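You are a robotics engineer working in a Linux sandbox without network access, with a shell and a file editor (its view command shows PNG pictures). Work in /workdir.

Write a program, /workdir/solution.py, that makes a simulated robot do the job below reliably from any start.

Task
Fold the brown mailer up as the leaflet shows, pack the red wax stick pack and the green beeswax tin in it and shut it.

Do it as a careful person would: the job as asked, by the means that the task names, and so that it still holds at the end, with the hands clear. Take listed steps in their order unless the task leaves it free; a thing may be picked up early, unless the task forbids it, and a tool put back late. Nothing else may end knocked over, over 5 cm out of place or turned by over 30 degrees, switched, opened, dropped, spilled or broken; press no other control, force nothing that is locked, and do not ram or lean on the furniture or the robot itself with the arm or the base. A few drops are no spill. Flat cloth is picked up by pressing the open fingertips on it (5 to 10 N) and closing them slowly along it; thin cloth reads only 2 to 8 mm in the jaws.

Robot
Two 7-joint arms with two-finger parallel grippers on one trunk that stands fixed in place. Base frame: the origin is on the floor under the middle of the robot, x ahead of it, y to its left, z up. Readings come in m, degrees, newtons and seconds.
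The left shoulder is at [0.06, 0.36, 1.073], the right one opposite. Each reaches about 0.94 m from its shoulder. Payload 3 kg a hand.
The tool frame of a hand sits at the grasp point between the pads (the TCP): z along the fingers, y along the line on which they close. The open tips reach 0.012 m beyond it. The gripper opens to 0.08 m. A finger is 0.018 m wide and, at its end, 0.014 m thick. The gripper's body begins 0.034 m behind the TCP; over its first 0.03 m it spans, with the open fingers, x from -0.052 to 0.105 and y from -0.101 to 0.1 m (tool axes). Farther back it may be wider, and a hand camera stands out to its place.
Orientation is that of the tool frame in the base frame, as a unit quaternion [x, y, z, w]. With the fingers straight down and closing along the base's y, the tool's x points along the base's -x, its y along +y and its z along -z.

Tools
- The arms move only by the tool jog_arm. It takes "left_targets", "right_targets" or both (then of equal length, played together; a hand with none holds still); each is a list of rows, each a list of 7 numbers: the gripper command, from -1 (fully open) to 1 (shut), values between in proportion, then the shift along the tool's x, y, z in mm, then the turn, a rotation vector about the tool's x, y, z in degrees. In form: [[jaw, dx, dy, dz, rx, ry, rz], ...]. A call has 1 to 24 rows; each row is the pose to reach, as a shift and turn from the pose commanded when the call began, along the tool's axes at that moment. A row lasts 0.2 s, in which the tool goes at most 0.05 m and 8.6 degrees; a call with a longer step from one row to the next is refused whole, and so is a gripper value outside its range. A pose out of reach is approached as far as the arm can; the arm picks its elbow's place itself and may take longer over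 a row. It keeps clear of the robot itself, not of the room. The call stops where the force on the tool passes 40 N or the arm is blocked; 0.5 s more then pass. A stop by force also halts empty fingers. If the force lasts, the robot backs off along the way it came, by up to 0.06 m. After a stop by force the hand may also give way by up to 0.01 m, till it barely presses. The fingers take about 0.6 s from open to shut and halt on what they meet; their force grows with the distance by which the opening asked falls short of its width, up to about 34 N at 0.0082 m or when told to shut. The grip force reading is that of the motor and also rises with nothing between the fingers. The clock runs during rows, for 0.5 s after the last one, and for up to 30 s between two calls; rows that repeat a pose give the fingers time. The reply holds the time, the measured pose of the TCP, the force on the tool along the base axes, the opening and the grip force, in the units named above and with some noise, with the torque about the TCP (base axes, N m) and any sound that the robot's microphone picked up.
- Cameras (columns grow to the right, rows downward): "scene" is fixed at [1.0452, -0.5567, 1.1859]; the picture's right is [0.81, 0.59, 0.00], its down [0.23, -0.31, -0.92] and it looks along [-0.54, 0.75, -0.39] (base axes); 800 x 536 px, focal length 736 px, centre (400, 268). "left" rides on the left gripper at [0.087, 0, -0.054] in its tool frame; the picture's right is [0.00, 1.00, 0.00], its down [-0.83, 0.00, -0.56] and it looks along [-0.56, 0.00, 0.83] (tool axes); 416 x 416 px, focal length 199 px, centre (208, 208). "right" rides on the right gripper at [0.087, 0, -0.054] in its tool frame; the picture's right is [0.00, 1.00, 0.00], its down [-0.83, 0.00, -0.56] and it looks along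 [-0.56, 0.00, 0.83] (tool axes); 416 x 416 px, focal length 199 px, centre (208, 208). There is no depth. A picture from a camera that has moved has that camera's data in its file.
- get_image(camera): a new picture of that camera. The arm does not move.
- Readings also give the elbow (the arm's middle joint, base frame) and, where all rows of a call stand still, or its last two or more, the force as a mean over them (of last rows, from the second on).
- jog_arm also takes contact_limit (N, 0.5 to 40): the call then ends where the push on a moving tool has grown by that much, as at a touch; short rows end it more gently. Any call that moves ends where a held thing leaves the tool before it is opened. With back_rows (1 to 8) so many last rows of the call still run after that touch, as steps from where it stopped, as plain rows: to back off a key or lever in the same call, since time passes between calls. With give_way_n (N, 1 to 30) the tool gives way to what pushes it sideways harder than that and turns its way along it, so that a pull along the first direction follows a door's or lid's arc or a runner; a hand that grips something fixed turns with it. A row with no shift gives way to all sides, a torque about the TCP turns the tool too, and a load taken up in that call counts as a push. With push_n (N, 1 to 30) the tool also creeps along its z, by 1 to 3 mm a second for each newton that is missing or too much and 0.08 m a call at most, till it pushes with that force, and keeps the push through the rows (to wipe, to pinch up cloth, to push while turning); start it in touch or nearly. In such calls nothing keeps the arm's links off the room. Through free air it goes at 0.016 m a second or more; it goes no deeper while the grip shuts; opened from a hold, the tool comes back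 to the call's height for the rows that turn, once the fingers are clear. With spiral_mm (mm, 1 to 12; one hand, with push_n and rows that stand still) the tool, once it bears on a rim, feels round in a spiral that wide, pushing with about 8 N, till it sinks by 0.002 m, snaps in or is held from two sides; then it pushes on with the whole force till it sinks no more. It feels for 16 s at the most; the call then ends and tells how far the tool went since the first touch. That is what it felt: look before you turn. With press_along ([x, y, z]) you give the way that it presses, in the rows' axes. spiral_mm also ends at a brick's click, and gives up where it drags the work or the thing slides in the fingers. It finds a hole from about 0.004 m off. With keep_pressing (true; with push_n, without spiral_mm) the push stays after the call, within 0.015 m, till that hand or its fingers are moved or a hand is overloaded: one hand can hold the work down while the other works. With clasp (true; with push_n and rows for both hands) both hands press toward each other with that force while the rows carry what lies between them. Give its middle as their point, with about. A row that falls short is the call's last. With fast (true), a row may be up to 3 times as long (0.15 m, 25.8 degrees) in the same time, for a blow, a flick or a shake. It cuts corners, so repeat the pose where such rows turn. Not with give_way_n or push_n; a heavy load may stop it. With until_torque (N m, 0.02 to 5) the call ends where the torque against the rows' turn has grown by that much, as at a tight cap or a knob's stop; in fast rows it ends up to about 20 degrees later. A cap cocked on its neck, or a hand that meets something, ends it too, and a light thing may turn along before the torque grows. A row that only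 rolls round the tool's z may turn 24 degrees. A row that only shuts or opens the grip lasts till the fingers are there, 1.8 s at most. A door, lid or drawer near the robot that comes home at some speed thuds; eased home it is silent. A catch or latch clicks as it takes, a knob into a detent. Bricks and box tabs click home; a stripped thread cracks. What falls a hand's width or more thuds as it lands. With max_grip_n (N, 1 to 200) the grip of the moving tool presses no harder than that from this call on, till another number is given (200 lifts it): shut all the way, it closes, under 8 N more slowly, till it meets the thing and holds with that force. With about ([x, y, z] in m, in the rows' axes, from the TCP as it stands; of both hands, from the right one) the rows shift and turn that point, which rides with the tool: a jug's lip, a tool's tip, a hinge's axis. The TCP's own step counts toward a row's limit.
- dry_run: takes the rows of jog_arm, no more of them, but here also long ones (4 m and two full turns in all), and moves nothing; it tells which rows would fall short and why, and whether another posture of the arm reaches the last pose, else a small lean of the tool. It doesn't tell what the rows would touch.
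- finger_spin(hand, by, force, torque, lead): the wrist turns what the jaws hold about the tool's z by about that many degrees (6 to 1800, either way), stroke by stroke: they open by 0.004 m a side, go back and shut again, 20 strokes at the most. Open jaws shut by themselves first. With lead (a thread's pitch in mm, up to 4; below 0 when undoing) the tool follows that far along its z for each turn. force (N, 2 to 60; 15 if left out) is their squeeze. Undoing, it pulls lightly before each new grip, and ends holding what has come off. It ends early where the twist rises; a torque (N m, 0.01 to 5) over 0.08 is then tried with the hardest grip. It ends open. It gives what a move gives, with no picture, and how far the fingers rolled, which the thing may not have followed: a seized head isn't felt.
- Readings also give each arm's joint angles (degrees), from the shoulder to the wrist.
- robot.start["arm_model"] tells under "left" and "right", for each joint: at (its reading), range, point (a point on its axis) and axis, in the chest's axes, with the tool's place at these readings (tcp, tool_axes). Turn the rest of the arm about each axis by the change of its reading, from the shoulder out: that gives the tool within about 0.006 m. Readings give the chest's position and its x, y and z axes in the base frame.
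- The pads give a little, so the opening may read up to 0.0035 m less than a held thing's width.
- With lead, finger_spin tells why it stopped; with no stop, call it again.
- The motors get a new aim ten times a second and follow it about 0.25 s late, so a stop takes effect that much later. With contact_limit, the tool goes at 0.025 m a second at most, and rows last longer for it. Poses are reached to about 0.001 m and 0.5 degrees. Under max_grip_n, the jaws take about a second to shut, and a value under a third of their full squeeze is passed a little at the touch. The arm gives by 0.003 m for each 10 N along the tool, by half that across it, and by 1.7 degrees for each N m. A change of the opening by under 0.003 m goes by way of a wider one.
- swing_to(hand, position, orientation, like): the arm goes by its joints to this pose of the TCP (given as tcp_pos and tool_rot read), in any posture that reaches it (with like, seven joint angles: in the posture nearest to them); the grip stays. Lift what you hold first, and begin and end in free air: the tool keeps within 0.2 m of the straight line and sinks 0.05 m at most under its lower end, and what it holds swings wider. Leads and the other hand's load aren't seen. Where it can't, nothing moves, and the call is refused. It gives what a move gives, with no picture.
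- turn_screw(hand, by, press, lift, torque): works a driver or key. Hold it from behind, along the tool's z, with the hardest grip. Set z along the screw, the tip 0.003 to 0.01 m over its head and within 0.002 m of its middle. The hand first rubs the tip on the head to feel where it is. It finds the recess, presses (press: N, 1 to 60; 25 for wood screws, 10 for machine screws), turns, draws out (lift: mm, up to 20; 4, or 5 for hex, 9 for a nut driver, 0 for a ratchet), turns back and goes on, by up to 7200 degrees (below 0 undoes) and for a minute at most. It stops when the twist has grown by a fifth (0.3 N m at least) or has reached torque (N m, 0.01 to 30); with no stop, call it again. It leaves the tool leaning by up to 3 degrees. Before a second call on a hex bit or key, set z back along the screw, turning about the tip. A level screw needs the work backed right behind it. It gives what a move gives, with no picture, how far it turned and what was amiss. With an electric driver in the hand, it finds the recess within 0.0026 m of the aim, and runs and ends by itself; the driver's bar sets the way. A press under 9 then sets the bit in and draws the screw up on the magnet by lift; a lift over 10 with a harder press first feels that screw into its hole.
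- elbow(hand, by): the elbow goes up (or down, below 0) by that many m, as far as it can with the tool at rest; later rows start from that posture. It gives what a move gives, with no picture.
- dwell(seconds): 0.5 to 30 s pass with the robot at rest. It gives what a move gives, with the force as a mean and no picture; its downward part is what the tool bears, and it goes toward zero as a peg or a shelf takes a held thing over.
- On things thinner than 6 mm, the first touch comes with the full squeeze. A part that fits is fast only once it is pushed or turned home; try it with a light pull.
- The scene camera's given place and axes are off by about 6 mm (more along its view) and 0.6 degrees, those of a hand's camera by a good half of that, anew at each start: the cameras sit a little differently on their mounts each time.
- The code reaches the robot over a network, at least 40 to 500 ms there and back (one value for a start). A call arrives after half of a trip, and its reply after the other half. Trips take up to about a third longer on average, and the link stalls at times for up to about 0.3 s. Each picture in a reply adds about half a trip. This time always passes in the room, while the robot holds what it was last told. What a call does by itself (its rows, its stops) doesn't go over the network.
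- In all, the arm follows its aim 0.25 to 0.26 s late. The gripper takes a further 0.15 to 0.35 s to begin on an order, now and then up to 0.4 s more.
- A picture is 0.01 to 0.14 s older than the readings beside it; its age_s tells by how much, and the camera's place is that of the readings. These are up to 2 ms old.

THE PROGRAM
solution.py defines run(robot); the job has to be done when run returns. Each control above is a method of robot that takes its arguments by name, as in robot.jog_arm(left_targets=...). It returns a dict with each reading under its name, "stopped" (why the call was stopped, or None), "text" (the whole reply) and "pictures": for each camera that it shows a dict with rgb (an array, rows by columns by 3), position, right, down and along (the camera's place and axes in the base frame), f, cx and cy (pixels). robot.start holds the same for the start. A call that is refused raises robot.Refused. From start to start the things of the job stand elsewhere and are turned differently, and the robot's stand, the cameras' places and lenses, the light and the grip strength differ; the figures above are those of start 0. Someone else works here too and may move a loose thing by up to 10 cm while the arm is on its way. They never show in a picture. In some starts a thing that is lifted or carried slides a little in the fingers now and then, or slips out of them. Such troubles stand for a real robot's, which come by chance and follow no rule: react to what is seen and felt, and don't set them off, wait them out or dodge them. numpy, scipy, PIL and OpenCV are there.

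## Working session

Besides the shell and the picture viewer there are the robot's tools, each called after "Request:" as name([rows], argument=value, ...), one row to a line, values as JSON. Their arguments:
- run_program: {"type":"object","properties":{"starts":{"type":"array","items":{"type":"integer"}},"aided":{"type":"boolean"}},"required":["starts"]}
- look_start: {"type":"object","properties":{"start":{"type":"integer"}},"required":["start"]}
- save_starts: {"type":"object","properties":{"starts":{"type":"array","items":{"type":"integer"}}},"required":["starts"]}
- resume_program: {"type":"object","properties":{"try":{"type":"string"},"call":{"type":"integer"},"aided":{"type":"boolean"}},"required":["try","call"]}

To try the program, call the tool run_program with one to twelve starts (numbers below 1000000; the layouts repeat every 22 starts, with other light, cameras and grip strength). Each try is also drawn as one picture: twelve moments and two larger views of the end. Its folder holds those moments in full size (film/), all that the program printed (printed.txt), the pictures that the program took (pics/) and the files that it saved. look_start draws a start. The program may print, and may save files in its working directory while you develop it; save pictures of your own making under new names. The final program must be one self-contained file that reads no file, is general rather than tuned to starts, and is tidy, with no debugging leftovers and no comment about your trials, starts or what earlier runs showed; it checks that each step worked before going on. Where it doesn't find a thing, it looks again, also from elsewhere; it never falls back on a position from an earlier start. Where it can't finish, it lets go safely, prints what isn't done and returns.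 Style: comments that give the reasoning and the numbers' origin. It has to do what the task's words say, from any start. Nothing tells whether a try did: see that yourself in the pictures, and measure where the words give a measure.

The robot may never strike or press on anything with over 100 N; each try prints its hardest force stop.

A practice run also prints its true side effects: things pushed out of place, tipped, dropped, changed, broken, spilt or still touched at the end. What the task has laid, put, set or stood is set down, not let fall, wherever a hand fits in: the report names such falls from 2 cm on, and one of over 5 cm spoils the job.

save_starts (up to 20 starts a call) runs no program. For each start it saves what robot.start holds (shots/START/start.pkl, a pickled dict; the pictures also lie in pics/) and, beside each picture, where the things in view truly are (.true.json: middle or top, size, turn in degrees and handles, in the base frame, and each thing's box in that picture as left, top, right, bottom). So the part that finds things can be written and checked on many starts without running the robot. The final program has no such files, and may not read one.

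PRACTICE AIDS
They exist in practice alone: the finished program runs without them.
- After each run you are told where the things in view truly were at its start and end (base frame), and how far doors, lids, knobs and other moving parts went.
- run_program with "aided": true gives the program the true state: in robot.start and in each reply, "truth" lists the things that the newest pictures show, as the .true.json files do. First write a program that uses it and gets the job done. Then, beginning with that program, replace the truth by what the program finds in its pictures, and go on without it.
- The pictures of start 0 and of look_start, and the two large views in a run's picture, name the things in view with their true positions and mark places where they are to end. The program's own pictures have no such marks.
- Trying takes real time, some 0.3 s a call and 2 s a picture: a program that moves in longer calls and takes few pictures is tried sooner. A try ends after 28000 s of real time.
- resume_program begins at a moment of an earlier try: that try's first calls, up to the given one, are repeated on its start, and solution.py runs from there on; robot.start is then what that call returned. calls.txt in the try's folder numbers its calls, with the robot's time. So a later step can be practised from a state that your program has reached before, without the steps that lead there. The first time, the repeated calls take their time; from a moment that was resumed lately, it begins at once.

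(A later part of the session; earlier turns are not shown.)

```bash
cd /workdir; cat src/d_robot.py
```

```text
from c_sight import *  #DEV


# ---------------------------------------------------------------------------------------------
# The robot
# ---------------------------------------------------------------------------------------------

TIP = T((0, 0, 12))  # the fingertips' end, from the TCP
DOWN = A([0., 0., -1.])
# Rows of Arm.balls: 6 fingers, 14 gripper body, then its box, camera, stalk and grip, the wrist, the links.
FINGERS, OWN_CAMERA, LINKS = 6, [21, 22], 23
# The forked forearm as spheres: mm to the side of the wrist, mm back from it, radius.
FOREARM = A([(0, 0, 52), (40, 0, 52), (80, 0, 50), (85, 60, 40), (70, 120, 40), (30, 180, 52), (0, 240, 60), (0, 310, 60)])
# A resting hand waits in front of its shoulder, with its camera on the table's middle.
REST = {h: T((405, 345 * s, 1010), axes(DOWN, (-cd(55), s * sd(55), 0))) for h, s in zip(HANDS, (1, -1))}


def with_rest(poses):
    """Add the hands without work. One rests higher and farther out while the other works on its side."""
    def rest(h, s):
        crowded = other(h) in poses and s * poses[other(h)][1, 3] > 130
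        return T((10, 150 * s, 100)) @ REST[h] if crowded else REST[h]

    return {h: poses[h] if h in poses else rest(h, s) for h, s in zip(HANDS, (1, -1))}


@functools.cache
def hand_balls(opening, side):
    """Spheres that cover a hand and its wrist, in the frame of its fingertips."""
    balls = [(0, s * (opening / 2 + y), -d, r) for s in (-1, 1) for y, d, r in ((7, 9, 9), (9, 23, 10), (13, 37, 13))]
    balls += [(0, y, -d, r) for y in np.linspace(-77, 77, 7) for d, r in ((68, 23), (96, 28))]
    balls += [(-36, 0, -76, 22), (88, 0, -82, 22), (55, 0, -100, 16), (0, 68 * side, -145, 24)]
    balls += [(0, 0, -d, 46) for d in (150, 185, 220, 256)]
    return A(balls, float)


class Arm:
    """Kinematics of one arm, from the model that the robot gives at the start. q may be a stack of joint sets."""

    def __init__(self, start, hand):
        model = start['arm_model'][hand]
        chest = T(A(start['chest position']) * 1000, A(start['chest axes']).T)
        self.side = 1 if hand == 'left' else -1
        self.at, self.range = A(model['at']), A(model['range'])
        self.range[3, 1] = 163  # bent further, the forearm comes too near the upper arm
        self.tool = chest @ T(A(model['tcp']) * 1000, axes(model['tool_axes'][2], model['tool_axes'][0])) @ TIP
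        axis, point = unit(A(model['axis']) @ chest[:3, :3].T), apply(chest, A(model['point']) * 1000)
        self.lines = np.stack([np.c_[axis, np.zeros(7)], np.c_[point, np.ones(7)]], -1)
        self.twist = A([T(np.cross(p, a), np.cross(np.eye(3), a)) for a, p in zip(axis, point)])
        self.twist[:, 3, 3] = 0

    def forward(self, q):
        """The hand's pose, and each joint's axis and a point on it."""
        d = np.radians(q - self.at)[..., None, None]
        F = np.eye(4) + np.sin(d) * self.twist + (1 - np.cos(d)) * (self.twist @ self.twist)
        for i in range(1, 7):
            F[..., i, :, :] = F[..., i - 1, :, :] @ F[..., i, :, :]
        placed = F[..., :3, :] @ self.lines
        return F[..., 6, :, :] @ self.tool, placed[..., 0], placed[..., 1]

    def jacobian(self, M, axis, point):
        return np.concatenate([cross(axis, M[..., None, :3, 3] - point) / 1000, .3 * axis], -1)

    def inverse(self, q, goal):
        """The joints near q that reach goal, and the miss in mm (a radian counts as 300)."""
        for _ in range(7):
            M, axis, point = self.forward(q)
            D = goal[..., :3, :3] @ M[..., :3, :3].swapaxes(-1, -2)
            turn = D[..., [2, 0, 1], [1, 2, 0]] - D[..., [1, 2, 0], [2, 0, 1]]
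            miss = np.concatenate([(goal - M)[..., :3, 3] / 1000, .15 * turn], -1)
            if np.abs(miss).max() < 3e-4:
                break
            J = self.jacobian(M, axis, point)
            dq = np.degrees(J @ np.linalg.solve(J.swapaxes(-1, -2) @ J + 1e-4 * np.eye(6), miss[..., None]))[..., 0]
            q = np.clip(q + dq / np.maximum(1, np.abs(dq).max(-1, keepdims=True) / 15), *self.range.T)
        return q, np.linalg.norm(miss, axis=-1) * 1000

    def follow(self, q, goal):
        """The joints after a straight move to goal, and the worst miss on the way."""
        M, worst = self.forward(q)[0], 0
        n = int(max(gap(M, goal) / A([50, 12]))) + 1
        for k in range(n):
            q, miss = self.inverse(q, lerp(M, goal, (k + 1) / n))
            worst = max(worst, miss)
        return q, worst

    def elbow_out(self, q):
        """How far the elbow is swung outward about the line from the shoulder to the wrist."""
        point = self.forward(q)[2]
        line, elbow = unit(point[..., 4, :] - point[..., 0, :]), point[..., 3, :] - point[..., 0, :]
        out = unit(cross(line, DOWN))
        return np.degrees(np.arctan2(self.side * (elbow * out).sum(-1), (elbow * cross(line, out)).sum(-1)))

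    def postures(self, goal):
        """Joint sets that reach goal, with the elbow swung outward by 10 to 85 degrees."""
        q = A([-25., 40, 55, 115, -30, 65, -45])  # hand down over the table, far from all limits
        q, _ = self.follow(q, T(goal[:3, 3], axes(goal[:3, 2], self.forward(q)[0][:3, 0])))
        q[6] = -45
        start, swings, q = self.forward(q)[0], A([40, 55, 25, 70, 10, 85]), np.tile(q, (6, 1))
        for _ in range(12):
            # Along the joint motion that leaves the hand at rest.
            idle = np.linalg.svd(self.jacobian(*self.forward(q)))[0][..., -1]
            now = self.elbow_out(q)
            rate = (self.elbow_out(q + .1 * idle) - now) / .1
            q, _ = self.inverse(np.clip(q + idle * np.clip((swings - now) / rate, -14, 14)[:, None], *self.range.T), start)
        x, y, _ = (goal[:3, 0] @ self.forward(q)[0][:, :3, :3]).T
        q[:, 6] = wrap(q[:, 6] - self.side * np.degrees(np.arctan2(y, x)) + 45) - 45
        # The shoulder reaches the same place with its second joint bent the other way.
        q = np.vstack([q, q * (1, -1, 1, 1, 1, 1, 1) - 180 * np.sign(q) * (1, 0, 1, 0, 0, 0, 0)])
        q, miss = self.inverse(q, goal)
        return q[(miss < 1) & (self.margin(q) > 3)]

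    def margin(self, q):
        return np.minimum(q - self.range[:, 0], self.range[:, 1] - q).min(-1)

    def balls(self, q, opening):
        """Spheres that cover the arm from the elbow on."""
        M, axis, point = self.forward(q)
        hand = hand_balls(opening, self.side)
        elbow, wrist, along, fork = point[..., 3:4, :], point[..., 4:5, :], axis[..., 4:5, :], -self.side * axis[..., 5:6, :]
        along = along * np.sign((along * (wrist - elbow)).sum(-1, keepdims=True))
        centres = np.concatenate([hand[:, :3] @ M[..., :3, :3].swapaxes(-1, -2) + M[..., None, :3, 3],
                                  wrist + FOREARM[:, :1] * fork - FOREARM[:, 1:2] * along,
                                  (wrist + M[..., None, :3, 3] - 219 * M[..., None, :3, 2]) / 2, elbow], -2)
        radii = np.concatenate([hand[:, 3], FOREARM[:, 2], (50, 75)])
        return np.concatenate([centres, np.broadcast_to(radii[:, None], (*centres.shape[:-1], 1))], -1)


class Rig:
    """The robot, moved by poses in the base frame, and what it knows of its surroundings."""
    real = True

    def __init__(self, robot):
        self.robot, self.last = robot, dict(robot.start)
        self.arms = {h: Arm(robot.start, h) for h in HANDS}
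        self.cameras = {name: Camera(name) for name in ('scene', *HANDS)}
        self.cmd = {h: self.pose(h) for h in HANDS}
        self.open = {h: 80 for h in HANDS}
        self.box, self.goods = Mailer('the mailer'), make_goods()
        self.held = None    # the good that a hand carries
        self.table = None   # pose of the table top's middle
        self.fixed = []     # blocks round the leaflet and the furniture
        self.postures = []  # the joints in which the coming step may begin, best first
        self.arrived = None  # checks, before the hands touch it, that the thing is still where it was seen
        self.clicks = 0

    def take(self, reply):
        self.last = {k: v for k, v in self.last.items() if 'mean' not in k} | reply
        self.clicks += bool(re.search('heard:.*click', reply['text']))
        return reply

    def pose(self, h):
        return T(A(self.last[h + '_tcp_pos']) * 1000, Rotation.from_quat(self.last[h + '_tool_rot']).as_matrix()) @ TIP

    def joints(self, h):
        return A(self.last[h + '_joint angles'])

    def width(self, h):
        return self.last[h + '_gripper_width'] * 1000

    def force(self, h):
        return A(self.last.get(h + '_mean force', self.last[h + '_ft_force']))

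    def balls(self, h):
        return self.arms[h].balls(self.joints(h), self.width(h))

    def dwell(self, seconds):
        self.take(self.robot.dwell(seconds=seconds))

    def view(self, name, picture=None):
        picture = picture or self.take(self.robot.get_image(camera=name))['pictures'][name]
        balls = [np.delete(self.balls(h), OWN_CAMERA if h == name else [], 0) for h in HANDS]
        return View(self.cameras[name], picture, np.vstack(balls))

    def jog(self, rows, **options):
        """One call of jog_arm through these poses; gives why it stopped early, if it did."""
        for h, poses in rows.items():
            jaw = float(np.clip(1 - self.open[h] / 40, -1, 1))
            steps = [TIP @ inv(self.cmd[h]) @ M @ inv(TIP) for M in poses]
            options[h + '_targets'] = [[jaw, *D[:3, 3].tolist(), *Rotation.from_matrix(D[:3, :3]).as_rotvec(degrees=True).tolist()]
                                       for D in steps]
        stopped = self.take(self.robot.jog_arm(**options))['stopped']
        self.cmd.update({h: poses[-1] for h, poses in rows.items()})
        if stopped:
            # After a stop the robot counts from where the hands really are.
            both = 'passed its limit' in stopped or 'left the tool' in stopped
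            self.cmd.update({h: self.pose(h) for h in (HANDS if both else rows)})
        for h in rows:
            # The arm gives by up to 0.5 mm a newton; a wider gap means that it can't follow.
            if (gap(self.cmd[h], self.pose(h)) > A([8, 3]) + np.linalg.norm(self.force(h)) * A([.5, .1])).any():
                self.st(f'held back {A(gap(self.cmd[h], self.pose(h)))} {self.joints(h)}')  #DEV
                self.cmd[h], stopped = self.pose(h), 'a hand is held back'
        return stopped

    def move(self, paths, step=40, turn=8, opening=None, hold=0, **options):
        """Take each hand through its poses, at most step mm and turn degrees a row, then hold some rows."""
        rows = rows_of(self, paths, opening, step, turn)
        rows += [rows[-1]] * hold
        done = jolts = 0
        while done < len(rows):
            left = len(rows) - done
            batch, before = rows[done:done + (left if left <= 24 else min(24, left - 4))], dict(self.cmd)
            stopped = self.jog({h: [row[h] for row in batch] for h in paths}, **options)
            if not stopped:
                done += len(batch)
                continue
            row = re.search(r'row (\d+)', stopped)
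            good = int(row[1]) - 1 if row else len(batch) - 1
            done += good
            if 'passed its limit' in stopped:
                # A brief jolt, as when a finger sticks and slips, lifts both hands: bring them back gently.
                jolts += 2 if any(h + ' hand' in stopped for h in paths) else 1
                before.update(batch[good - 1] if good else {})
                n = min(24, int(max(gap(self.cmd[h], before[h])[0] for h in HANDS) / 1.5) + 2)
                if jolts > 3 or self.jog({h: [lerp(self.cmd[h], before[h], (k + 1) / n) for k in range(n)] for h in HANDS}):
                    raise Amiss('a hand met something')
            elif 'left the tool' in stopped and self.held is None and jolts < 6:
                jolts += 1  # card that was leaning on a finger has come off it
            else:
                raise Amiss(stopped)

    def nudge(self, h, shift, **options):
        self.move({h: T(shift) @ self.cmd[h]}, **options)

    def settle(self, h, goal):
        """Go to goal with the height true to 0.5 mm, which friction in the joints doesn't give at once."""
        self.move({h: goal}, step=1, hold=1)
        for _ in range(3):
            high = self.pose(h)[2, 3] - goal[2, 3]
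            if abs(high) < .5:
                break
            self.nudge(h, .8 * high * DOWN, step=.7, hold=1)

    def press(self, h, newtons, way=DOWN, rate=3.5, most=5, step=.7, travel=13):
        """Creep along way until the hand pushes with that force; rate is the stiffness in N/mm."""
        gone = 0
        for _ in range(7):
            lack = newtons + self.force(h) @ way
            if lack < .15 * newtons:
                return
            if gone > travel:
                break
            gone += min(lack / rate, most)
            self.nudge(h, way * min(lack / rate, most), step=step, hold=2)
        if lack > .5 * newtons:
            raise Amiss('there was nothing to press on')

    def swing(self, h, q, goal, cuts=3):
        """Take the joints straight to q. The robot lets a swing sink by 50 and stray by 200, so a wide one is cut up."""
        qs = np.linspace(self.joints(h), q, 9)
        poses = self.arms[h].forward(qs)[0]
        p = poses[:, :3, 3]
        if not cuts or (p[:, 2].min() > p[[0, -1], 2].min() - 30 and np.linalg.norm(p - np.linspace(p[0], p[-1], 9), axis=1).max() < 150):
            try:
                reply = self.take(self.robot.swing_to(hand=h, position=(apply(goal, -TIP[:3, 3]) / 1000).tolist(), like=q.tolist(),
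                                                      orientation=Rotation.from_matrix(goal[:3, :3]).as_quat().tolist()))
            except self.robot.Refused:
                self.note('  swing refused', qs[0], q)  #DEV
                if not cuts:
                    raise Blocked('the robot finds no way there') from None
            else:
                self.cmd[h] = goal if max(gap(goal, self.pose(h))) < 5 else self.pose(h)
                if reply['stopped']:
                    raise Amiss(reply['stopped'])
                return
        self.swing(h, qs[4], poses[4], cuts - 1)
        self.swing(h, q, goal, cuts - 1)

    def room(self, balls):
        """Gap to the table top, the leaflet and the furniture."""
        return min((balls[..., 2] - balls[..., 3]).min() - TABLE, block_gap(self.fixed, balls))

    def route(self, h, goal, q_goal, others):
        """The lowest way up, across and down that is clear.

        Gives its clearance, the poses above its start and its goal, and the joints at the latter."""
        arm = self.arms[h]
        things = [b for t in (self.box, *self.goods) if t is not self.held for b in t.blocks()]

        def clear(qs):
            balls = arm.balls(A(qs), self.open[h])
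            return A([self.room(balls), block_gap(things, balls), clearance(balls, others)])

        def ladder(q, M):
            rungs, least = [(0, q, M)], np.minimum(clear([q]), 30)
            for k, z in enumerate((70, 140, 210, 280)):
                for back in (0, 60):
                    above = T((-back * (k + 1) / 2, 0, z)) @ M
                    p, miss = arm.follow(q, above)
                    if miss < 1 and arm.margin(p) > 3 and (clear(np.linspace(q, p, 5)[1:]) > least - 3).all():
                        rungs.append((z + back, p, above))
                        break
            return rungs

        best = -np.inf,
        ways = itertools.product(ladder(self.joints(h), self.cmd[h]), ladder(q_goal, goal))
        for a, b in sorted(ways, key=lambda way: way[0][0] + way[1][0]):
            least = clear(np.linspace(a[1], b[1], 15)).min()
            if least > best[0] + 2:
                best = least, a[2], b[2], b[1]
            if least > 35:
                break
        return best

    def enter(self, poses):
        """Bring the hands, one after the other, to where a step begins; a hand without work rests."""
        poses, known = with_rest(poses), {}

        def routes_to(joints, order):
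            at = {h: self.joints(h) for h in HANDS}
            for h in order:
                if np.abs(joints[h] - at[h]).max() > 1:
                    key = h, *joints[h], *at[other(h)]
                    if key not in known:
                        others = self.arms[other(h)].balls(at[other(h)], self.open[other(h)])
                        known[key] = self.route(h, poses[h], joints[h], others)
                        if np.abs(joints[other(h)] - at[other(h)]).max() > 1:  # the other arm may still stand at the goal
                            apart = clearance(self.arms[h].balls(joints[h], self.open[h]), others)
                            known[key] = min(known[key][0], apart - 5), *known[key][1:]
                    at[h] = joints[h]
                    yield h, *known[key]

        best, routes = -np.inf, []
        for joints, order in itertools.product(self.postures[:12], (HANDS, HANDS[::-1])):
            way = list(routes_to(joints, order))
            least = min([r[1] for r in way], default=99)
            if least > best + 3:
                best, routes = least, way
            if best > 20:
                break
        self.note('  routes', [(h, round(d), round(a[2, 3] - self.cmd[h][2, 3]), round(b[2, 3] - poses[h][2, 3])) for h, d, a, b, q in routes])  #DEV
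        if best < 0:
            raise Blocked('the way there is not free')
        for h, _, start, end, q in routes:
            if start is not self.cmd[h]:
                self.move({h: start})
            self.swing(h, q, end)
            if self.cmd[h] is not poses[h]:
                self.move({h: poses[h]})
        self.look()

    def look(self):
        if self.arrived:
            self.arrived()


class Blocked(Amiss):
    """The arms can't get from where they are to where the step begins."""


def rows_of(g, paths, opening, step, turn):
    """Cut the hands' paths into rows that they go through together, and note the opening asked."""
    paths = {h: [path] if isinstance(path, np.ndarray) else path for h, path in paths.items()}
    if opening is not None:
        g.open.update(opening if isinstance(opening, dict) else dict.fromkeys(paths, opening))
    at, rows = g.cmd, []
    for i in range(max(map(len, paths.values()))):
        to = {h: path[min(i, len(path) - 1)] for h, path in paths.items()}
        n = max(1, int(np.ceil(max(max(gap(at[h], to[h]) / A([step, turn])) for h in to) - 1e-6)))
        rows += [{h: lerp(at[h], to[h], (k + 1) / n) for h in to} for k in range(n)]
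        at = to
    return rows


# ---------------------------------------------------------------------------------------------
# Rehearsal: every step is first run without the robot, to choose hands, postures and the place
# ---------------------------------------------------------------------------------------------

class Ghost:
    """Stands in for the Rig in a step, and only notes where the hands go and where they press down."""
    real = False

    def __init__(self, g, step, *args):
        self.cmd, self.open = dict(g.cmd), dict(g.open)
        self.working, self.first, self.track, self.pressed = [], {}, [], []
        step(self, *args)

    def enter(self, poses):
        self.working, self.first = list(poses), with_rest(poses)
        self.cmd.update(self.first)
        self.track.append((dict(self.cmd), dict(self.open)))

    def move(self, paths, opening=None, **_):
        for row in rows_of(self, paths, opening, 50, 15):
            self.cmd.update(row)
            if max(max(gap(row[h], self.track[-1][0][h]) / A([15, 5])) for h in row) > 1 or self.open != self.track[-1][1]:
                self.track.append((dict(self.cmd), dict(self.open)))

    def settle(self, h, goal):
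        self.move({h: goal})

    def press(self, h, newtons, way=DOWN, *_, **__):
        if way is DOWN:
            self.pressed += [apply(self.cmd[h], (0, s * (self.open[h] / 2 + 7), 0)) for s in (-1, 1)]

    def nudge(self, *_, **__):
        pass

    def dwell(self, seconds):
        pass

    def look(self):
        pass

    def st(self, *_):  #DEV
        pass  #DEV

    def swept(self):
        """Spheres that cover all that the hands pass through."""
        balls = np.vstack([carried(cmd[h], hand_balls(opening[h], 1 if h == 'left' else -1))
                           for cmd, opening in self.track for h in self.working])
        return balls[np.unique(np.round(balls / (8, 8, 8, 1)), axis=0, return_index=True)[1]]


def tracks(g, h, ghost, near):
    """For each posture in which the hand can begin a step: its margin, its joints, its spheres throughout.

    The margin is the least of: twice the degrees left to a joint's limit, the degrees by which the
    fastest joint stays under 70 between two poses, and the mm between the links and the room or
    the blocks in `near`."""
    arm = g.arms[h]
    direct, miss = arm.follow(g.joints(h), ghost.first[h])
    firsts = [direct] if miss < 1 and gap(g.cmd[h], ghost.first[h])[1] < 50 else []
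    if h in ghost.working or not firsts:
        firsts += list(arm.postures(ghost.first[h]))
    if not firsts:
        return []
    q, at, margin, balls = A(firsts), None, np.full(len(firsts), 50.), []
    for cmd, opening in ghost.track:
        if cmd[h] is not at:
            at, before, alive = cmd[h], q.copy(), margin > -15
            if not alive.any():
                return []
            q[alive], miss = arm.inverse(q[alive], at)
            margin[alive] = np.min([margin[alive], 2 * arm.margin(q[alive]) - 4 * (h in ghost.working) - miss, 70 - np.abs(q - before)[alive].max(1)], 0)
            now = arm.balls(q, opening[h])
        balls.append(now)
    return [(min(least, g.room(b[:, LINKS:]) - 5, block_gap(near, b[:, LINKS:]) + 5), first, b)
            for least, first, b in zip(margin, firsts, np.stack(balls, 1)) if least > -15]


def plans(g, ghost, near=()):
    """Postures for a rehearsed step, best first: (their least margin, the joints of each arm)."""
    found = []
    for left, right in itertools.product(*(sorted(tracks(g, h, ghost, near), key=lambda t: -min(t[0], 30))[:6] for h in HANDS)):
        apart = min(clearance(left[2][:, LINKS:], right[2]), clearance(left[2], right[2][:, LINKS:])) - 10
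        margins, joints = (left[0], right[0], apart), dict(zip(HANDS, (left[1], right[1])))
        effort = sum(np.abs(q - g.joints(h))[:3].max() / 40 + abs(g.arms[h].elbow_out(q) - 35) / 20 for h, q in joints.items())
        found.append((min(*margins, 22) + np.minimum(margins, 40).sum() / 10 - effort, min(margins), joints))
    return [f[1:] for f in sorted(found, key=lambda f: -f[0])] or [(-99, None)]


def margin_of(g, near, step, *args):
    return plans(g, Ghost(g, step, *args), near)[0][0]
```

```bash
cd /workdir; sed -n 1,300p src/e_steps.py
```

```text
from d_robot import *  #DEV


# ---------------------------------------------------------------------------------------------
# Hand poses at the mailer
# ---------------------------------------------------------------------------------------------

def facing(B, p, lean=0, cam=-1, edge=0):
    """A hand that closes along X, leans toward +Y and has its camera toward cam * Y.

    p is the middle between the tips or, with edge, their edge on the side edge * Y."""
    R = axes((0, -sd(lean), -cd(lean)), (0, cam, 0))
    return B @ T(A(p, float) - R[:, 0] * 9 * edge * cam, R)


def outward(B, m, x, y, z, lean=0):
    """A hand on side m that closes along X and leans outward, its camera to the front."""
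    return B @ T((m * x, y, z), axes((-m * sd(lean), 0, -cd(lean)), (0, -1, 0)))


def from_side(B, m, x, y, z, lean=62):
    """A hand that comes in low from side m and closes along Y, its camera on top."""
    return B @ T((m * x, y, z), axes((-m * sd(lean), 0, -cd(lean)), (0, 0, 1)))


def on_flap(B, m, x, y, z):
    """A hand over the side flap m that leans away from the box, to leave room for the other."""
    return facing(B @ T(R=rot_z(-90 * m)), (-m * y, x, z), 20, 1, 1)


def on_wall(hinge, out, r, a):
    """(y, z) on the outer face of a panel that lay toward out * Y, r from its crease, raised by a."""
    return hinge + out * (r * cd(a) + CARD / 2 * sd(a)), CARD / 2 + r * sd(a) - CARD / 2 * cd(a)


def before_front(B, x, r, a, lean):
    return facing(B, (x, *on_wall(-51.5, -1, r, a)), -lean, -1, 1)


def behind_back(B, r, a, lean, cam=1):
    return facing(B, (0, *on_wall(51.5, 1, r, a)), lean, cam, -1)


# ---------------------------------------------------------------------------------------------
# Holding down and lifting a flat panel
# ---------------------------------------------------------------------------------------------

def bear_on(g, h, touching, newtons=24):
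    """Come down on the card slowly enough not to jolt, and press."""
    g.move({h: up(touching, -2)}, step=1.2, hold=2)
    g.press(h, newtons)


def hold_flap(g, B, h, m):
    g.move({h: on_flap(B, m, 168, 0, CARD + 7)}, opening=64)
    bear_on(g, h, on_flap(B, m, 168, 0, CARD), 25)


def brace(g, h, way):
    """Lean the holding hand 2.6 mm (6 N) against the push to come, so that the blank can't slide."""
    g.nudge(h, 2.6 * way, step=1, hold=1)
    g.press(h, 23)


def let_go(g, h, z=100):
    g.move({h: [up(g.cmd[h], d) for d in (2, 5, 10, z)]})


def toggle(g, h, edge, way, arc, away, far=6):
    """Raise a flat panel by its end: no finger gets under it, but friction on the cut edge lifts it.

    edge: the tip against the panel's end on the table; way: along the panel toward its crease;
    arc(d): the rising path of a tip that is aimed d beyond the end. Gives that d."""
    def at(z, back):
        return T((0, 0, z) - back * way) @ edge

    for _ in range(3):
        g.move({h: at(7, far)}, step=20)
        g.move({h: at(3, far)}, step=1.5)
        g.move({h: at(3, 5)}, step=6)
        g.settle(h, at(.7, 3.5))
        g.press(h, 11, way, 2.3, 8, travel=16)
        d = (g.cmd[h] - edge)[:3, 3] @ way + 2 if g.real else 4.5
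        g.st(f'squeeze {d:.1f}')  #DEV
        g.move({h: arc(d)[:3]}, step=2)
        g.move({h: arc(d)[3:]}, step=8, hold=1)
        g.st('toggled')  #DEV
        if not g.real or np.linalg.norm(g.force(h)) > 2:  # the crease pushes back on the finger
            return d
        g.move({h: away}, step=15)
    raise Amiss('a panel would not rise')


# ---------------------------------------------------------------------------------------------
# Front and back wall. A crease rests at 0.58 of its largest bend, or up to 17 degrees below.
# P is the hand that folds and H the one that holds.
# ---------------------------------------------------------------------------------------------

def start_front(g, B, P):
    """Bend the front wall to 134, so that it rests at about 75."""
    H, x = other(P), 45 if P == 'right' else -45

    def hold(z, y=16):
        return facing(B, (0, y, z), 20, 1, 1)

    def edge(y, z):
        return facing(B, (0, y, z), 0, -1, 1)

    def push(r, a, lean=0, x=0):
        return before_front(B, x, r, a, lean)

    g.enter({P: edge(-140, 150), H: hold(150, 60)})
    g.move({H: [hold(40), hold(9)], P: [edge(-125, 40), edge(-118, 7)]}, opening={H: 60, P: 40})
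    bear_on(g, H, hold(CARD), 20)
    brace(g, H, -B[:3, 1])
    r = 60 - toggle(g, P, edge(-111.5, 0), B[:3, 1], lambda d: [push(60 - d, a) for a in (2, 5, 10, 20, 30, 38)],
                    [push(75, 40), push(75, 10)])
    # Bent to 51 it stays open by 20, enough to come at its face from below.
    g.move({P: [push(r, 45), push(r + 1, 51), push(r + 3, 51), push(62, 49), push(70, 40, 5), push(70, 15, 20, x), push(64, 11, 20, x)]}, step=12)
    g.st('let go')  #DEV
    g.move({P: [push(*p, x) for p in ((57, 13, 20), (54, 22, 20), (52, 35, 22), (50, 50, 26), (47, 65, 28))]}, step=6)
    g.move({P: [push(45, a, 28, x) for a in (80, 95, 110, 125, 134)]}, step=10, hold=6)
    g.st('134')  #DEV
    g.move({P: [push(45, a, 28, x) for a in (120, 105, 90, 75, 58)]}, step=12)
    g.move({P: [push(70, 52, 20, x), facing(B, (0, -120, 130), -10)], H: [hold(20), hold(130, 110)]})


def start_back(g, B, P):
    """Hold the back wall down and lift the base off it by the front crease.

    Lifting the far end instead would bend the lid's crease, which is the weaker."""
    H = other(P)

    def hold(z):
        return facing(B, (0, 106, z), 28, 1, 1)

    def lift(r, a, lean):
        return facing(B, (0, *on_wall(51.5, -1, r, a)), -lean, 1, 1)

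    g.enter({P: facing(B, (0, -120, 150), 0, 1), H: hold(130)})
    g.move({H: [hold(40), hold(9)], P: [facing(B, (0, -100, z), 0, 1, 1) for z in (70, 10)]}, opening={H: 60, P: 40})
    bear_on(g, H, hold(CARD), 20)
    brace(g, H, -B[:3, 1])
    r = 104.5 - toggle(g, P, facing(B, (0, -53, 0), 0, 1, 1), B[:3, 1],
                       lambda d: [lift(104.5 - d, a, 0) for a in (1.5, 3, 6, 12, 20)] + [lift(104.5 - d, 30, 4)],
                       [lift(150, 25, 0), lift(152, 4, 0)], far=46)
    g.move({P: [lift(r + d, a, lean) for d, a, lean in ((0, 40, 8), (0, 50, 12), (1, 60, 16), (1, 68, 18), (1, 78, 20))]}, step=10)
    g.dwell(4)
    g.st('78')  #DEV
    g.move({P: [lift(r + 3, 60, 20), lift(r + 5, 45, 20), lift(125, 38, 15)]}, step=12)
    g.move({H: [hold(15), facing(B, (0, 160, 90), 15, 1, 1), facing(B, (0, 170, 220), 0, 1, 1)],
            P: [lift(160, 38, 10), facing(B, (0, -120, 170), 0, 1), facing(B, (0, -120, 220), 0, 1)]}, step=25)


def on_raised_flap(B, m, a, z=0):
    """The holding hand on side flap m while the base is raised by a about the back crease."""
    y, height = on_wall(51.5, -1, 87, a)
    return on_flap(B, m, 185, y + 42, height + CARD + z)


def raise_back(g, B, P, m, cam):
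    """Press the base flat again, which raises the lid's end, and push that over to 126."""
    H = other(P)

    def at_tuck(a, lean, out=0):
        # The finger's face, 22 mm above its tip, meets the end of the tuck flap, 214.5 from the crease.
        return facing(B, (0, 51.5 + 214.5 * cd(a) + out - 22 * sd(lean), 214.5 * sd(a) - 22 * cd(lean)), lean, cam, -1)

    g.enter({H: on_raised_flap(B, m, 50, 140), P: facing(B, (0, 200, 240), 0, cam)})
    g.move({H: on_raised_flap(B, m, 50, 10), P: g.cmd[P]}, opening={H: 56, P: 0})
    g.move({H: [on_raised_flap(B, m, a) for a in (45, 35, 25, 15, 5)]}, step=8)
    bear_on(g, H, on_raised_flap(B, m, 0))
    g.st('side')  #DEV
    g.move({P: [up(at_tuck(33, 5, 24), 60), at_tuck(33, 10, 20)]}, step=30)
    g.move({P: [at_tuck(*p) for p in ((35, 24), (45, 25), (55, 25), (65, 20), (78, 15), (90, 12))]
            + [behind_back(B, 190, *p, cam) for p in ((102, 8), (115, 2), (133, -4))]}, step=18)
    g.dwell(3)
    g.st('126')  #DEV
    g.move({P: [behind_back(B, 195, *p, cam) for p in ((110, 6), (92, 16), (75, 25), (58, 30))] + [facing(B, (0, 205, 235), 0, cam)]}, step=30)
    let_go(g, H)


def crease_back(g, B, P, m):
    """Press the back wall over to about 149, so that it rests at 87."""
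    H = other(P)
    g.enter({P: facing(B, (0, 205, 235), 0, 1), H: on_raised_flap(B, m, 0, 100)})
    g.move({H: on_raised_flap(B, m, 0, 7), P: g.cmd[P]}, opening={H: 56, P: 0})
    bear_on(g, H, on_raised_flap(B, m, 0))
    g.move({P: [facing(B, (0, y, z), lean, 1) for y, z, lean in ((207, 125, 0), (170, 82, 24), (125, 47, 45))]}, step=25)
    g.move({P: [behind_back(B, 50, *p) for p in ((80, 45), (95, 36), (110, 25), (128, 18))]}, step=10)
    g.move({P: behind_back(B, 50, 141, 12)}, step=3, hold=1)
    g.press(P, 16, B[:3, :3] @ (0, -sd(146), cd(146)), 2, 4, 1.5, travel=20)
    g.dwell(5)
    g.st('152')  #DEV
    g.move({P: [behind_back(B, 50, *p) for p in ((140, 14), (130, 18), (110, 28), (90, 40), (75, 45))]}, step=8, hold=2)
    g.move({P: [facing(B, (0, y, z), lean, 1) for y, z, lean in ((120, 80, 35), (150, 160, 15), (150, 270, 0))]})
    let_go(g, H)


def crease_front(g, B, P, m):
    """Press the front wall over to about 149, so that it rests at 87."""
    def push(r, a, lean=28):
        return before_front(B, m * 20, r, a, lean)

    g.enter({P: facing(B, (m * 20, -140, 130), 0, -1, 1), other(P): on_flap(B, -m, 168, 0, 130)})
    hold_flap(g, B, other(P), -m)
    g.move({P: [push(85, 30, 20), push(52, 35, 24)] + [push(45, a) for a in (50, 65, 80, 95, 110, 128)]}, step=12, opening=40)
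    g.move({P: push(45, 141)}, step=3, hold=1)
    g.press(P, 17, B[:3, :3] @ (0, sd(146), cd(146)), 2, 4, 1.5, travel=20)
    g.dwell(5)
    g.st('152')  #DEV
    g.move({P: [push(45, a) for a in (140, 130, 115, 100, 85, 66)]}, step=8)
    g.move({P: facing(B, (m * 60, -120, 110), -10)})
    let_go(g, other(P))


# ---------------------------------------------------------------------------------------------
# Ears and side walls
# ---------------------------------------------------------------------------------------------

def one_finger(B, m, end, p, lean, yaw):
    """The open hand on side m, turned by yaw from closing along X; p is the tip that works at this end."""
    R = rot_z(m * yaw) @ axes((0, sd(lean), -cd(lean)), (0, -1, 0))
    return B @ T((A(p, float) + 47 * end * A([cd(yaw), sd(yaw), 0])) * (m, 1, 1), R)


def on_ear(B, m, end, a):
    """A fingertip on the outer face of the front (end = -1) or back ear, folded by a.

    It stays low: a higher push would tip the wall and dig the ear's corner into the flap. It rises
    a little before 96, where that corner crosses the slot in the base."""
    if end > 0:
        r, z, lean, yaw = np.interp(a, (55, 100, 140), (46, 41, 38)), 18, 28, np.clip(85 - 1.1 * a, 0, 85)
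    else:
        r, z, lean, yaw = np.interp(a, (55, 100, 140), (44, 38, 36)), 19, np.interp(a, (100, 160), (28, 5)), 90
    n, z = A([sd(a), end * cd(a)]), z + np.interp(a, (65, 100), (-1, 2))
    depth = CARD / 2 + 7 * abs(n @ (cd(yaw), sd(yaw))) + 9 * cd(lean) * abs(n @ (-sd(yaw), cd(yaw)))
    return one_finger(B, m, end, (*((85, end * 51.5) + r * A([cd(a), -end * sd(a)]) + n * depth), z), lean, yaw)


def fold_ear(g, B, P, m, end):
    """Sweep an ear in to 165."""
    way_in = (180, 90, 125, 18), (165, 100, 70, 24), (145, 108, 30, 28), (125, 106, 19, 28)
    way_in = [one_finger(B, m, end, (x, end * y, z), lean, 88) for x, y, z, lean in way_in]
    g.enter({P: way_in[0], other(P): on_flap(B, -m, 168, 0, 130)})
    hold_flap(g, B, other(P), -m)
    g.move({P: way_in[1:]}, opening=80, step=30)
    g.move({P: [on_ear(B, m, end, a) for a in range(-10, 81, 15)]}, step=10)
    g.st('80')  #DEV
    g.move({P: [on_ear(B, m, end, a) for a in (*range(95, 160, 15), 165)]}, step=6, contact_limit=8)
    g.dwell(2)
    g.st('165')  #DEV
    g.move({P: [on_ear(B, m, end, a) for a in (150, 135, 120, 105, 90)]}, step=8)
    g.move({P: [one_finger(B, m, end, p, lean, 45 - 45 * end) for p, lean in (((125, end * 12, 30), 28), ((175, -20, 95), 15))]}, step=25)
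    let_go(g, other(P))


def square_walls(g, B, P, m):
    """Push both walls up to 87. The side walls latch only between them if they don't lean inward."""
    def at_lid(y, z):
        return facing(B, (m * 25, y, z), -8, -1, -1)

    g.enter({P: facing(B, (m * 60, -95, 110), -15), other(P): on_flap(B, -m, 168, 0, 130)})
    hold_flap(g, B, other(P), -m)
    g.move({P: before_front(B, m * 35, 50, 62, 15)}, opening=40)
    g.move({P: [before_front(B, m * 35, r, a, 15) for r, a in ((48, 80), (46, 87))]}, step=3, hold=2)
    g.st('front up')  #DEV
    g.move({P: before_front(B, m * 35, 46, 78, 15)}, step=3)
    g.move({P: [facing(B, (m * 35, -80, 90), -15), facing(B, (m * 25, -20, 240), -8), at_lid(135, 240), at_lid(135, 185)]})
    g.move({P: [at_lid(85, 195), at_lid(56, 195)]}, step=8, hold=2)
    g.st('back up')  #DEV
    g.move({P: at_lid(80, 195)}, step=6)
    g.move({P: at_lid(85, 245)})
    let_go(g, other(P))


ROLLING = 44  # opening of the hand that rolls a side wall over


def astride(B, m, z, lean):
    """The outer finger's inner corner on the upright outer wall, at height z."""
    return outward(B, m, 91 - ROLLING / 2 * cd(lean), -22, z + ROLLING / 2 * sd(lean), lean)


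def roll_side(g, B, P, m, second):
    """Raise a side flap, roll its inner wall over the ears and press it into its slot.

    The other hand holds the far flap or, for the second side, the finished wall."""
    H, rise = other(P), 3 if second else 13  # the first side lifts the box a little as it rolls

    def tip(x, z, lean=0):
        # The inner finger's edge at (x, z).
        return outward(B, m, x + (ROLLING / 2 + 14) * cd(lean), -22, z - (ROLLING / 2 + 14) * sd(lean), lean)

    def arc(d, angles=(2, 5, 10, 20, 32, 45)):
        # The 6.7 mm strip turns about half as far as the inner wall.
        return [tip(149.4 + 6.7 * cd(a / 2) + (57.9 - d) * cd(a) + .8 * sd(a), 1.5 + 6.7 * sd(a / 2) + (57.9 - d) * sd(a) - .8 * cd(a))
                for a in angles]

    def on_top(z):
```

```bash
cd /workdir; sed -n 301,570p src/e_steps.py
```

```text
        return outward(B, -m, 85 + 47, -22, z)

    g.enter({P: tip(220, 140), H: on_top(130) if second else on_flap(B, -m, 168, 0, 130)})
    if second:
        g.move({H: on_top(71)}, opening=80, step=20)
        bear_on(g, H, on_top(64.5), 25)
    else:
        hold_flap(g, B, H, -m)
    if g.real and g.box['outer', m] > 25:
        # The wall is half rolled already: come down outside it and push it up.
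        g.move({P: [T(x * m * B[:3, 0]) @ astride(B, m, z, 30) for x, z in ((85, 95), (70, 50), (45, 44), (0, 42))]}, opening=ROLLING, step=8)
    else:
        g.move({P: tip(223, 30)}, opening=ROLLING)
        g.nudge(H, 2.6 * m * B[:3, 0], step=1)
        if not g.real or g.box['inner', m] < 22:
            d = toggle(g, P, tip(214, 0), -m * B[:3, 0], arc, [tip(215, 50), tip(225, 30)])
            g.move({P: arc(d, (58, 70))}, step=8, hold=1)
            g.move({P: [tip(182, 62), tip(205, 55), tip(222, 30)]}, step=15)
        # Now the end stands off the table: get under it, and wipe up and over with the finger's side.
        g.move({P: [tip(219, 4), tip(213, 4), tip(207, 13, 5), tip(195, 24, 12), tip(178, 33, 18), tip(163, 41, 22)]}, step=8)
        g.move({P: [tip(x, z + k * rise, lean) for x, z, k, lean in ((151, 54, .4, 25), (136, 73, .8, 28), (116, 85, 1, 30), (90, 87, .8, 30))]}, step=10)
        g.st('3/4')  #DEV
        g.move({P: [tip(62, 80 + .3 * rise, 30), astride(B, m, 42, 30)]}, step=8)
    g.st('level')  #DEV
    g.move({H: [up(g.cmd[H], 6), T(-50 * m * B[:3, 0]) @ up(g.cmd[H], 50)]}, step=25)
    g.move({P: [astride(B, m, 37, 20), astride(B, m, 34, 8), astride(B, m, 33, 0)]}, step=4, turn=3)
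    g.st('down')  #DEV
    if g.real:
        latch(g, B, P, m)
    g.move({P: astride(B, m, 100, 0)}, step=25)


def latch(g, B, h, m):
    """Pinch the double wall shut, which puts its tab over the slot, and press it home with the palm."""
    clicks = g.clicks
    for opening in (8.8, 8, 9.6, 7):  # the wall is 9.7 thick; the opening decides where the tab lands
        # The inner tip has to stay on the inner wall's face: on its end it would jam and tip the box.
        g.move({h: g.cmd[h]}, opening=30, hold=4, max_grip_n=200)
        g.move({h: astride(B, m, 29, 0)}, opening=20, step=2, hold=4)
        g.move({h: astride(B, m, 25, 0)}, step=2)
        g.move({h: g.cmd[h]}, opening=opening, hold=5)
        g.st(f'pinch {g.width(h):.1f}')  #DEV
        if g.width(h) < 13:
            g.move({h: astride(B, m, 19, 0)}, step=2, hold=2)
            for newtons in (16, 21, 25, 28, 30, 30, 30, 30):
                # Give way to side forces, which would jam the tab.
                F = g.force(h)
                g.nudge(h, (*F[:2] / 2.6, -min(3, (newtons - F[2]) / 3)), step=1.5, hold=2)
                g.st(f'bear {g.width(h):.1f} c{g.clicks - clicks}')  #DEV
                if g.clicks > clicks and newtons > 25:
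                    break
            g.move({h: astride(B, m, 22, 0)}, step=3, hold=1)
        g.move({h: g.cmd[h]}, opening=30, hold=2)
        if g.clicks > clicks:
            return
        g.move({h: astride(B, m, 31, 0)}, step=3)
    g.move({h: g.cmd[h]}, opening=80, hold=2)  # else the inner wall springs open and hooks the finger


# ---------------------------------------------------------------------------------------------
# Wings and lid
# ---------------------------------------------------------------------------------------------

def fold_wing(g, B, P, m):
    """Push a wing round to the front of the upright lid and pinch it flat there; it rests at 100."""
    H = other(P)

    def at(x, y, z=108):
        return from_side(B, m, x, y, z)

    def push(a, r):
        return at(81.2 + r * cd(a) + 1.5 * sd(a), 85.5 - r * sd(a) + 1.5 * cd(a))

    def hold(z):
        return facing(B, (-m * 42, -51.5, z))

    g.enter({P: at(175, 90, 150), H: facing(B, (-m * 42, -60, 130))})
    g.move({H: hold(68)}, opening=60)
    bear_on(g, H, hold(61.5), 25)
    g.move({P: [at(150, 97, 120), at(116, 95)]}, opening=40, step=20)
    g.move({P: [push(a, 35) for a in (0, 15, 30, 45)]}, step=5)
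    g.move({P: [push(60, 38), push(75, 41), push(90, 43), at(66, 43), at(48, 47)]}, step=7)
    g.move({P: at(48, 48)}, opening=8, hold=3, max_grip_n=200)
    g.dwell(4)
    g.st('pinched')  #DEV
    g.move({P: g.cmd[P]}, opening=40)
    g.move({P: [at(66, 44), at(95, 44), at(130, 30, 130)]}, step=12)
    let_go(g, H, 70)


def across(B, m, y, z, lean=0):
    """A hand that closes along Y and leans to the front, its camera toward side m."""
    return B @ T((m * 20, y, z), axes((0, sd(lean), -cd(lean)), (m, 0, 0)))


def on_ridge(B, m, lid, tuck, lean):
    """Fingers 32 apart astride the crease between lid and tuck flap, one tip on each."""
    n = A([(cd(a), sd(a)) for a in (lid, lid + tuck)])
    ridge = 51.5 - 99.7 * sd(lid), 62.3 + 99.7 * cd(lid)
    return across(B, m, *(ridge + np.linalg.solve(n, CARD / 2 + 16 * (n @ (cd(lean), sd(lean))) * (-1, 1))), lean)


def shut_lid(g, B, P, m):
    """Tip the tuck flap forward by its edge, steer it in behind the front wall and press the lid down."""
    H = other(P)

    def hold(z):
        return from_side(B, -m, 86.5 - 9 * cd(68), -10, z + 9 * sd(68), 68)

    def on_rim(a, dz=0):
        # The front finger follows the flap's edge from where it was seen to its arc about the crease.
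        seen = (inv(g.box.pose) @ g.box.slabs()['tuck'][0] @ (0, 54, 0, 1))[1] - 51.5 if g.real else 0
        return across(B, m, 90.5 - 54 * sd(a) + 1.5 * cd(a) + seen * max(0, 1 - a / 20), 162 + 54 * cd(a) + 1.5 * sd(a) + dz)

    g.enter({P: on_rim(0, 40), H: hold(110)})
    g.move({H: hold(71), P: on_rim(0, 7)}, opening={H: 46, P: 66}, step=20)
    bear_on(g, H, hold(64.5), 22)
    g.move({P: on_rim(0, -1)}, step=1.2, hold=1)
    g.st('on rim')  #DEV
    g.move({P: [on_rim(a, -1) for a in (10, 20, 30, 40)]}, step=3)
    g.st('40')  #DEV
    g.move({P: [on_rim(a) for a in (50, 62, 75, 90)] + [across(B, m, 41, 152)]}, step=6, hold=1)
    g.move({P: g.cmd[P]}, opening=32)
    g.st('closed')  #DEV
    # Bent to 120, the flap's edge passes inside the front wall's top while the lid is at 60.
    for p in (8, 112, 0), (20, 112, 3), (35, 115, 10), (50, 119, 18), (60, 120, 22), (68, 114, 22):
        g.move({P: on_ridge(B, m, *p)}, step=6)
    g.st('68')  #DEV
    g.move({P: g.cmd[P]}, opening=44)
    g.move({P: across(B, m, -40, 90, 5)}, step=5)
    g.move({P: across(B, m, -40, 70)}, step=4)
    g.move({P: across(B, m, -40, 63)}, step=1.5, hold=1)
    g.press(P, 12, most=2)
    g.dwell(4)
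    g.st('pressed')  #DEV
    # The flap has pushed the front wall out a little on its way in: ease that upright again.
    g.move({P: [across(B, m, -40, 75), across(B, m, -105, 75), across(B, m, -105, 48)]}, step=20)
    g.move({P: across(B, m, -88, 48)}, step=2, hold=2)
    g.st('tidied')  #DEV
    g.move({P: [across(B, m, -100, 48), across(B, m, -100, 130)]}, step=20)
    g.move({H: [up(g.cmd[H], 8), from_side(B, -m, 140, -10, 130, 68)]})


# ---------------------------------------------------------------------------------------------
# Moving the mailer from B to B2
# ---------------------------------------------------------------------------------------------

def slide_blank(g, B, B2, P, turns, sense):
    """Take the flat blank along between two shut hands, set in opposite corners of ear and side flap."""
    def both(F, z, slack):
        poses = {}
        for h, m, turn in zip((P, other(P)), (-1, 1), turns):
            half = A([14, 9] if turn % 180 else [9, 14])  # of the two shut tips
            corner = (A([132, 53]) + half + slack) * (m, m * sense)
            poses[h] = F @ T((*corner, z), axes(DOWN, (cd(turn), sd(turn), 0)))
        return poses

    g.enter(both(B, 110, 9))
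    g.move(both(B, 8, 9), opening=0, step=25)
    g.move(both(B, 3, 9), step=1.5)
    for h, pose in both(B, 1.3, 9).items():
        g.settle(h, pose)
    low = {h: (g.cmd[h] - pose)[2, 3] for h, pose in both(B, 1.3, 9).items()}
    for t in np.linspace(0, 1, int(max(gap(B, B2) / A([22, 8]))) + 2):
        g.move({h: up(pose, low[h]) for h, pose in both(lerp(B, B2, t), 1.3, .8).items()}, step=2.5, hold=1)
        g.st('slide')  #DEV
        for h in HANDS if g.real else ():  # keep the tips between the table and the card's top
            low[h] += .7 * (TABLE + 1.3 - g.pose(h)[2, 3])
    g.move(both(B2, 3, 6), step=3)
    g.move(both(B2, 110, 9))


def pinch_and_drag(g, h, grasp, clear, B, B2):
    """grasp and clear are the hand's poses on a wall and off it, in the mailer's frame."""
    g.enter({h: up(B @ clear, 60)})
    g.move({h: [B @ clear, B @ grasp]}, opening=36, step=25)
    g.move({h: g.cmd[h]}, opening=0, max_grip_n=20)
    g.move({h: [up(lerp(B, B2, t) @ grasp, 1) for t in np.linspace(0, 1, 5)] + [B2 @ grasp]}, step=8, turn=3, hold=1)
    g.st('dragged')  #DEV
    g.move({h: g.cmd[h]}, opening=36, max_grip_n=200)
    g.move({h: [B2 @ clear, up(B2 @ clear, 60)]}, step=25)


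def drag_by_front(g, B, B2, h, m, a):
    """Pinch the front wall, which stands at the angle a, beside its notch."""
    grasp, clear = (T((25, -51.5 - r * cd(a), 1.5 + r * sd(a)), axes((0, cd(a), -sd(a)), (m, 0, 0))) for r in (40, 80))
    pinch_and_drag(g, h, grasp, clear, B, B2)


def drag_by_side(g, B, B2, h, m):
    pinch_and_drag(g, h, *(outward(np.eye(4), m, 85, -15, z) for z in (38, 80)), B, B2)


# ---------------------------------------------------------------------------------------------
# The goods
# ---------------------------------------------------------------------------------------------

GRIP_HEIGHT = 6  # of the fingertips over a good's underside


def over(M, turn, offset, z, lean=0):
    """A hand over the good that lies at M, turned about it and shifted toward its own camera.

    It reaches farther if it leans away from that camera."""
    return M @ T(R=rot_z(turn)) @ T((offset + 8 * sd(lean), 0, GRIP_HEIGHT + z + 2 * sd(lean)), axes((sd(lean), 0, -cd(lean)), (1, 0, 0)))


def grip(g, M, good, h, turn, offset, lean=0):
    g.enter({h: over(M, turn, offset, 110, lean)})
    g.move({h: over(M, turn, offset, 34, lean)}, opening=good.width + 22)
    g.look()
    g.move({h: over(M, turn, offset, 22, lean)})
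    g.move({h: over(M, turn, offset, 0, lean)}, step=4, hold=1, contact_limit=8)
    g.move({h: g.cmd[h]}, opening=0, max_grip_n=20)
    if g.real:
        g.held = good
        check_grip(g, h)


def check_grip(g, h):
    g.real and g.st(f'grip {g.width(h):.1f}')  #DEV
    if g.real and abs(g.width(h) + 1 - g.held.width) > 4:  # the pads give about 1 mm
        name, g.held = g.held.name, None
        raise Amiss(f'{name} is not in the hand')


def release(g, h, opening):
    g.move({h: g.cmd[h]}, opening=opening, hold=2, max_grip_n=200)
    g.held = None


def set_aside(g, M, M2, good, h, turn, lean, height):
    """Carry a good from M to M2, no higher over the table than the things in between ask for."""
    grip(g, M, good, h, turn, 0, lean)
    g.move({h: [over(F, turn, 0, z, lean) for F, z in ((M, height), (M2, height), (M2, 6))]}, step=20)
    g.move({h: over(M2, turn, 0, 0, lean)}, step=2, hold=1)
    check_grip(g, h)
    release(g, h, good.width + 20)
    g.move({h: over(M2, turn, 0, 110, lean)})


def pick_up(g, M, good, h, turn):
    # The pack is held 8 mm off its middle, so that the hand clears the lid with the pack right at the back.
    offset = 8 if good.colour == 'red' else 0
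    grip(g, M, good, h, turn, offset)
    g.move({h: [over(M, turn, offset, z) for z in (9, 100)]}, step=25)
    check_grip(g, h)


def lay_in(g, B, good, h, m, shift):
    """Lay the pack from front to back on side m, or the tin beside it.

    The palm keeps the tips 17 mm or more over the table, and the tin's finger has to end above the
    pack, so the goods are let go about 1 cm over the floor. shift makes up for where the good sits
    in the hand."""
    x, z, lean = (34, 17, -10) if good.colour == 'red' else (-21, 22.5, 0)

    def at(dz):
        return outward(B, m, x, -6 + shift[0], z + dz, lean)

    g.enter({h: at(110)})
    check_grip(g, h)
    g.move({h: at(70)}, step=25)
    g.move({h: at(0)}, step=6, hold=1)
    g.st('down')  #DEV
    release(g, h, good.width + 7.5)
    g.move({h: [at(70), at(110)]}, step=20)
```

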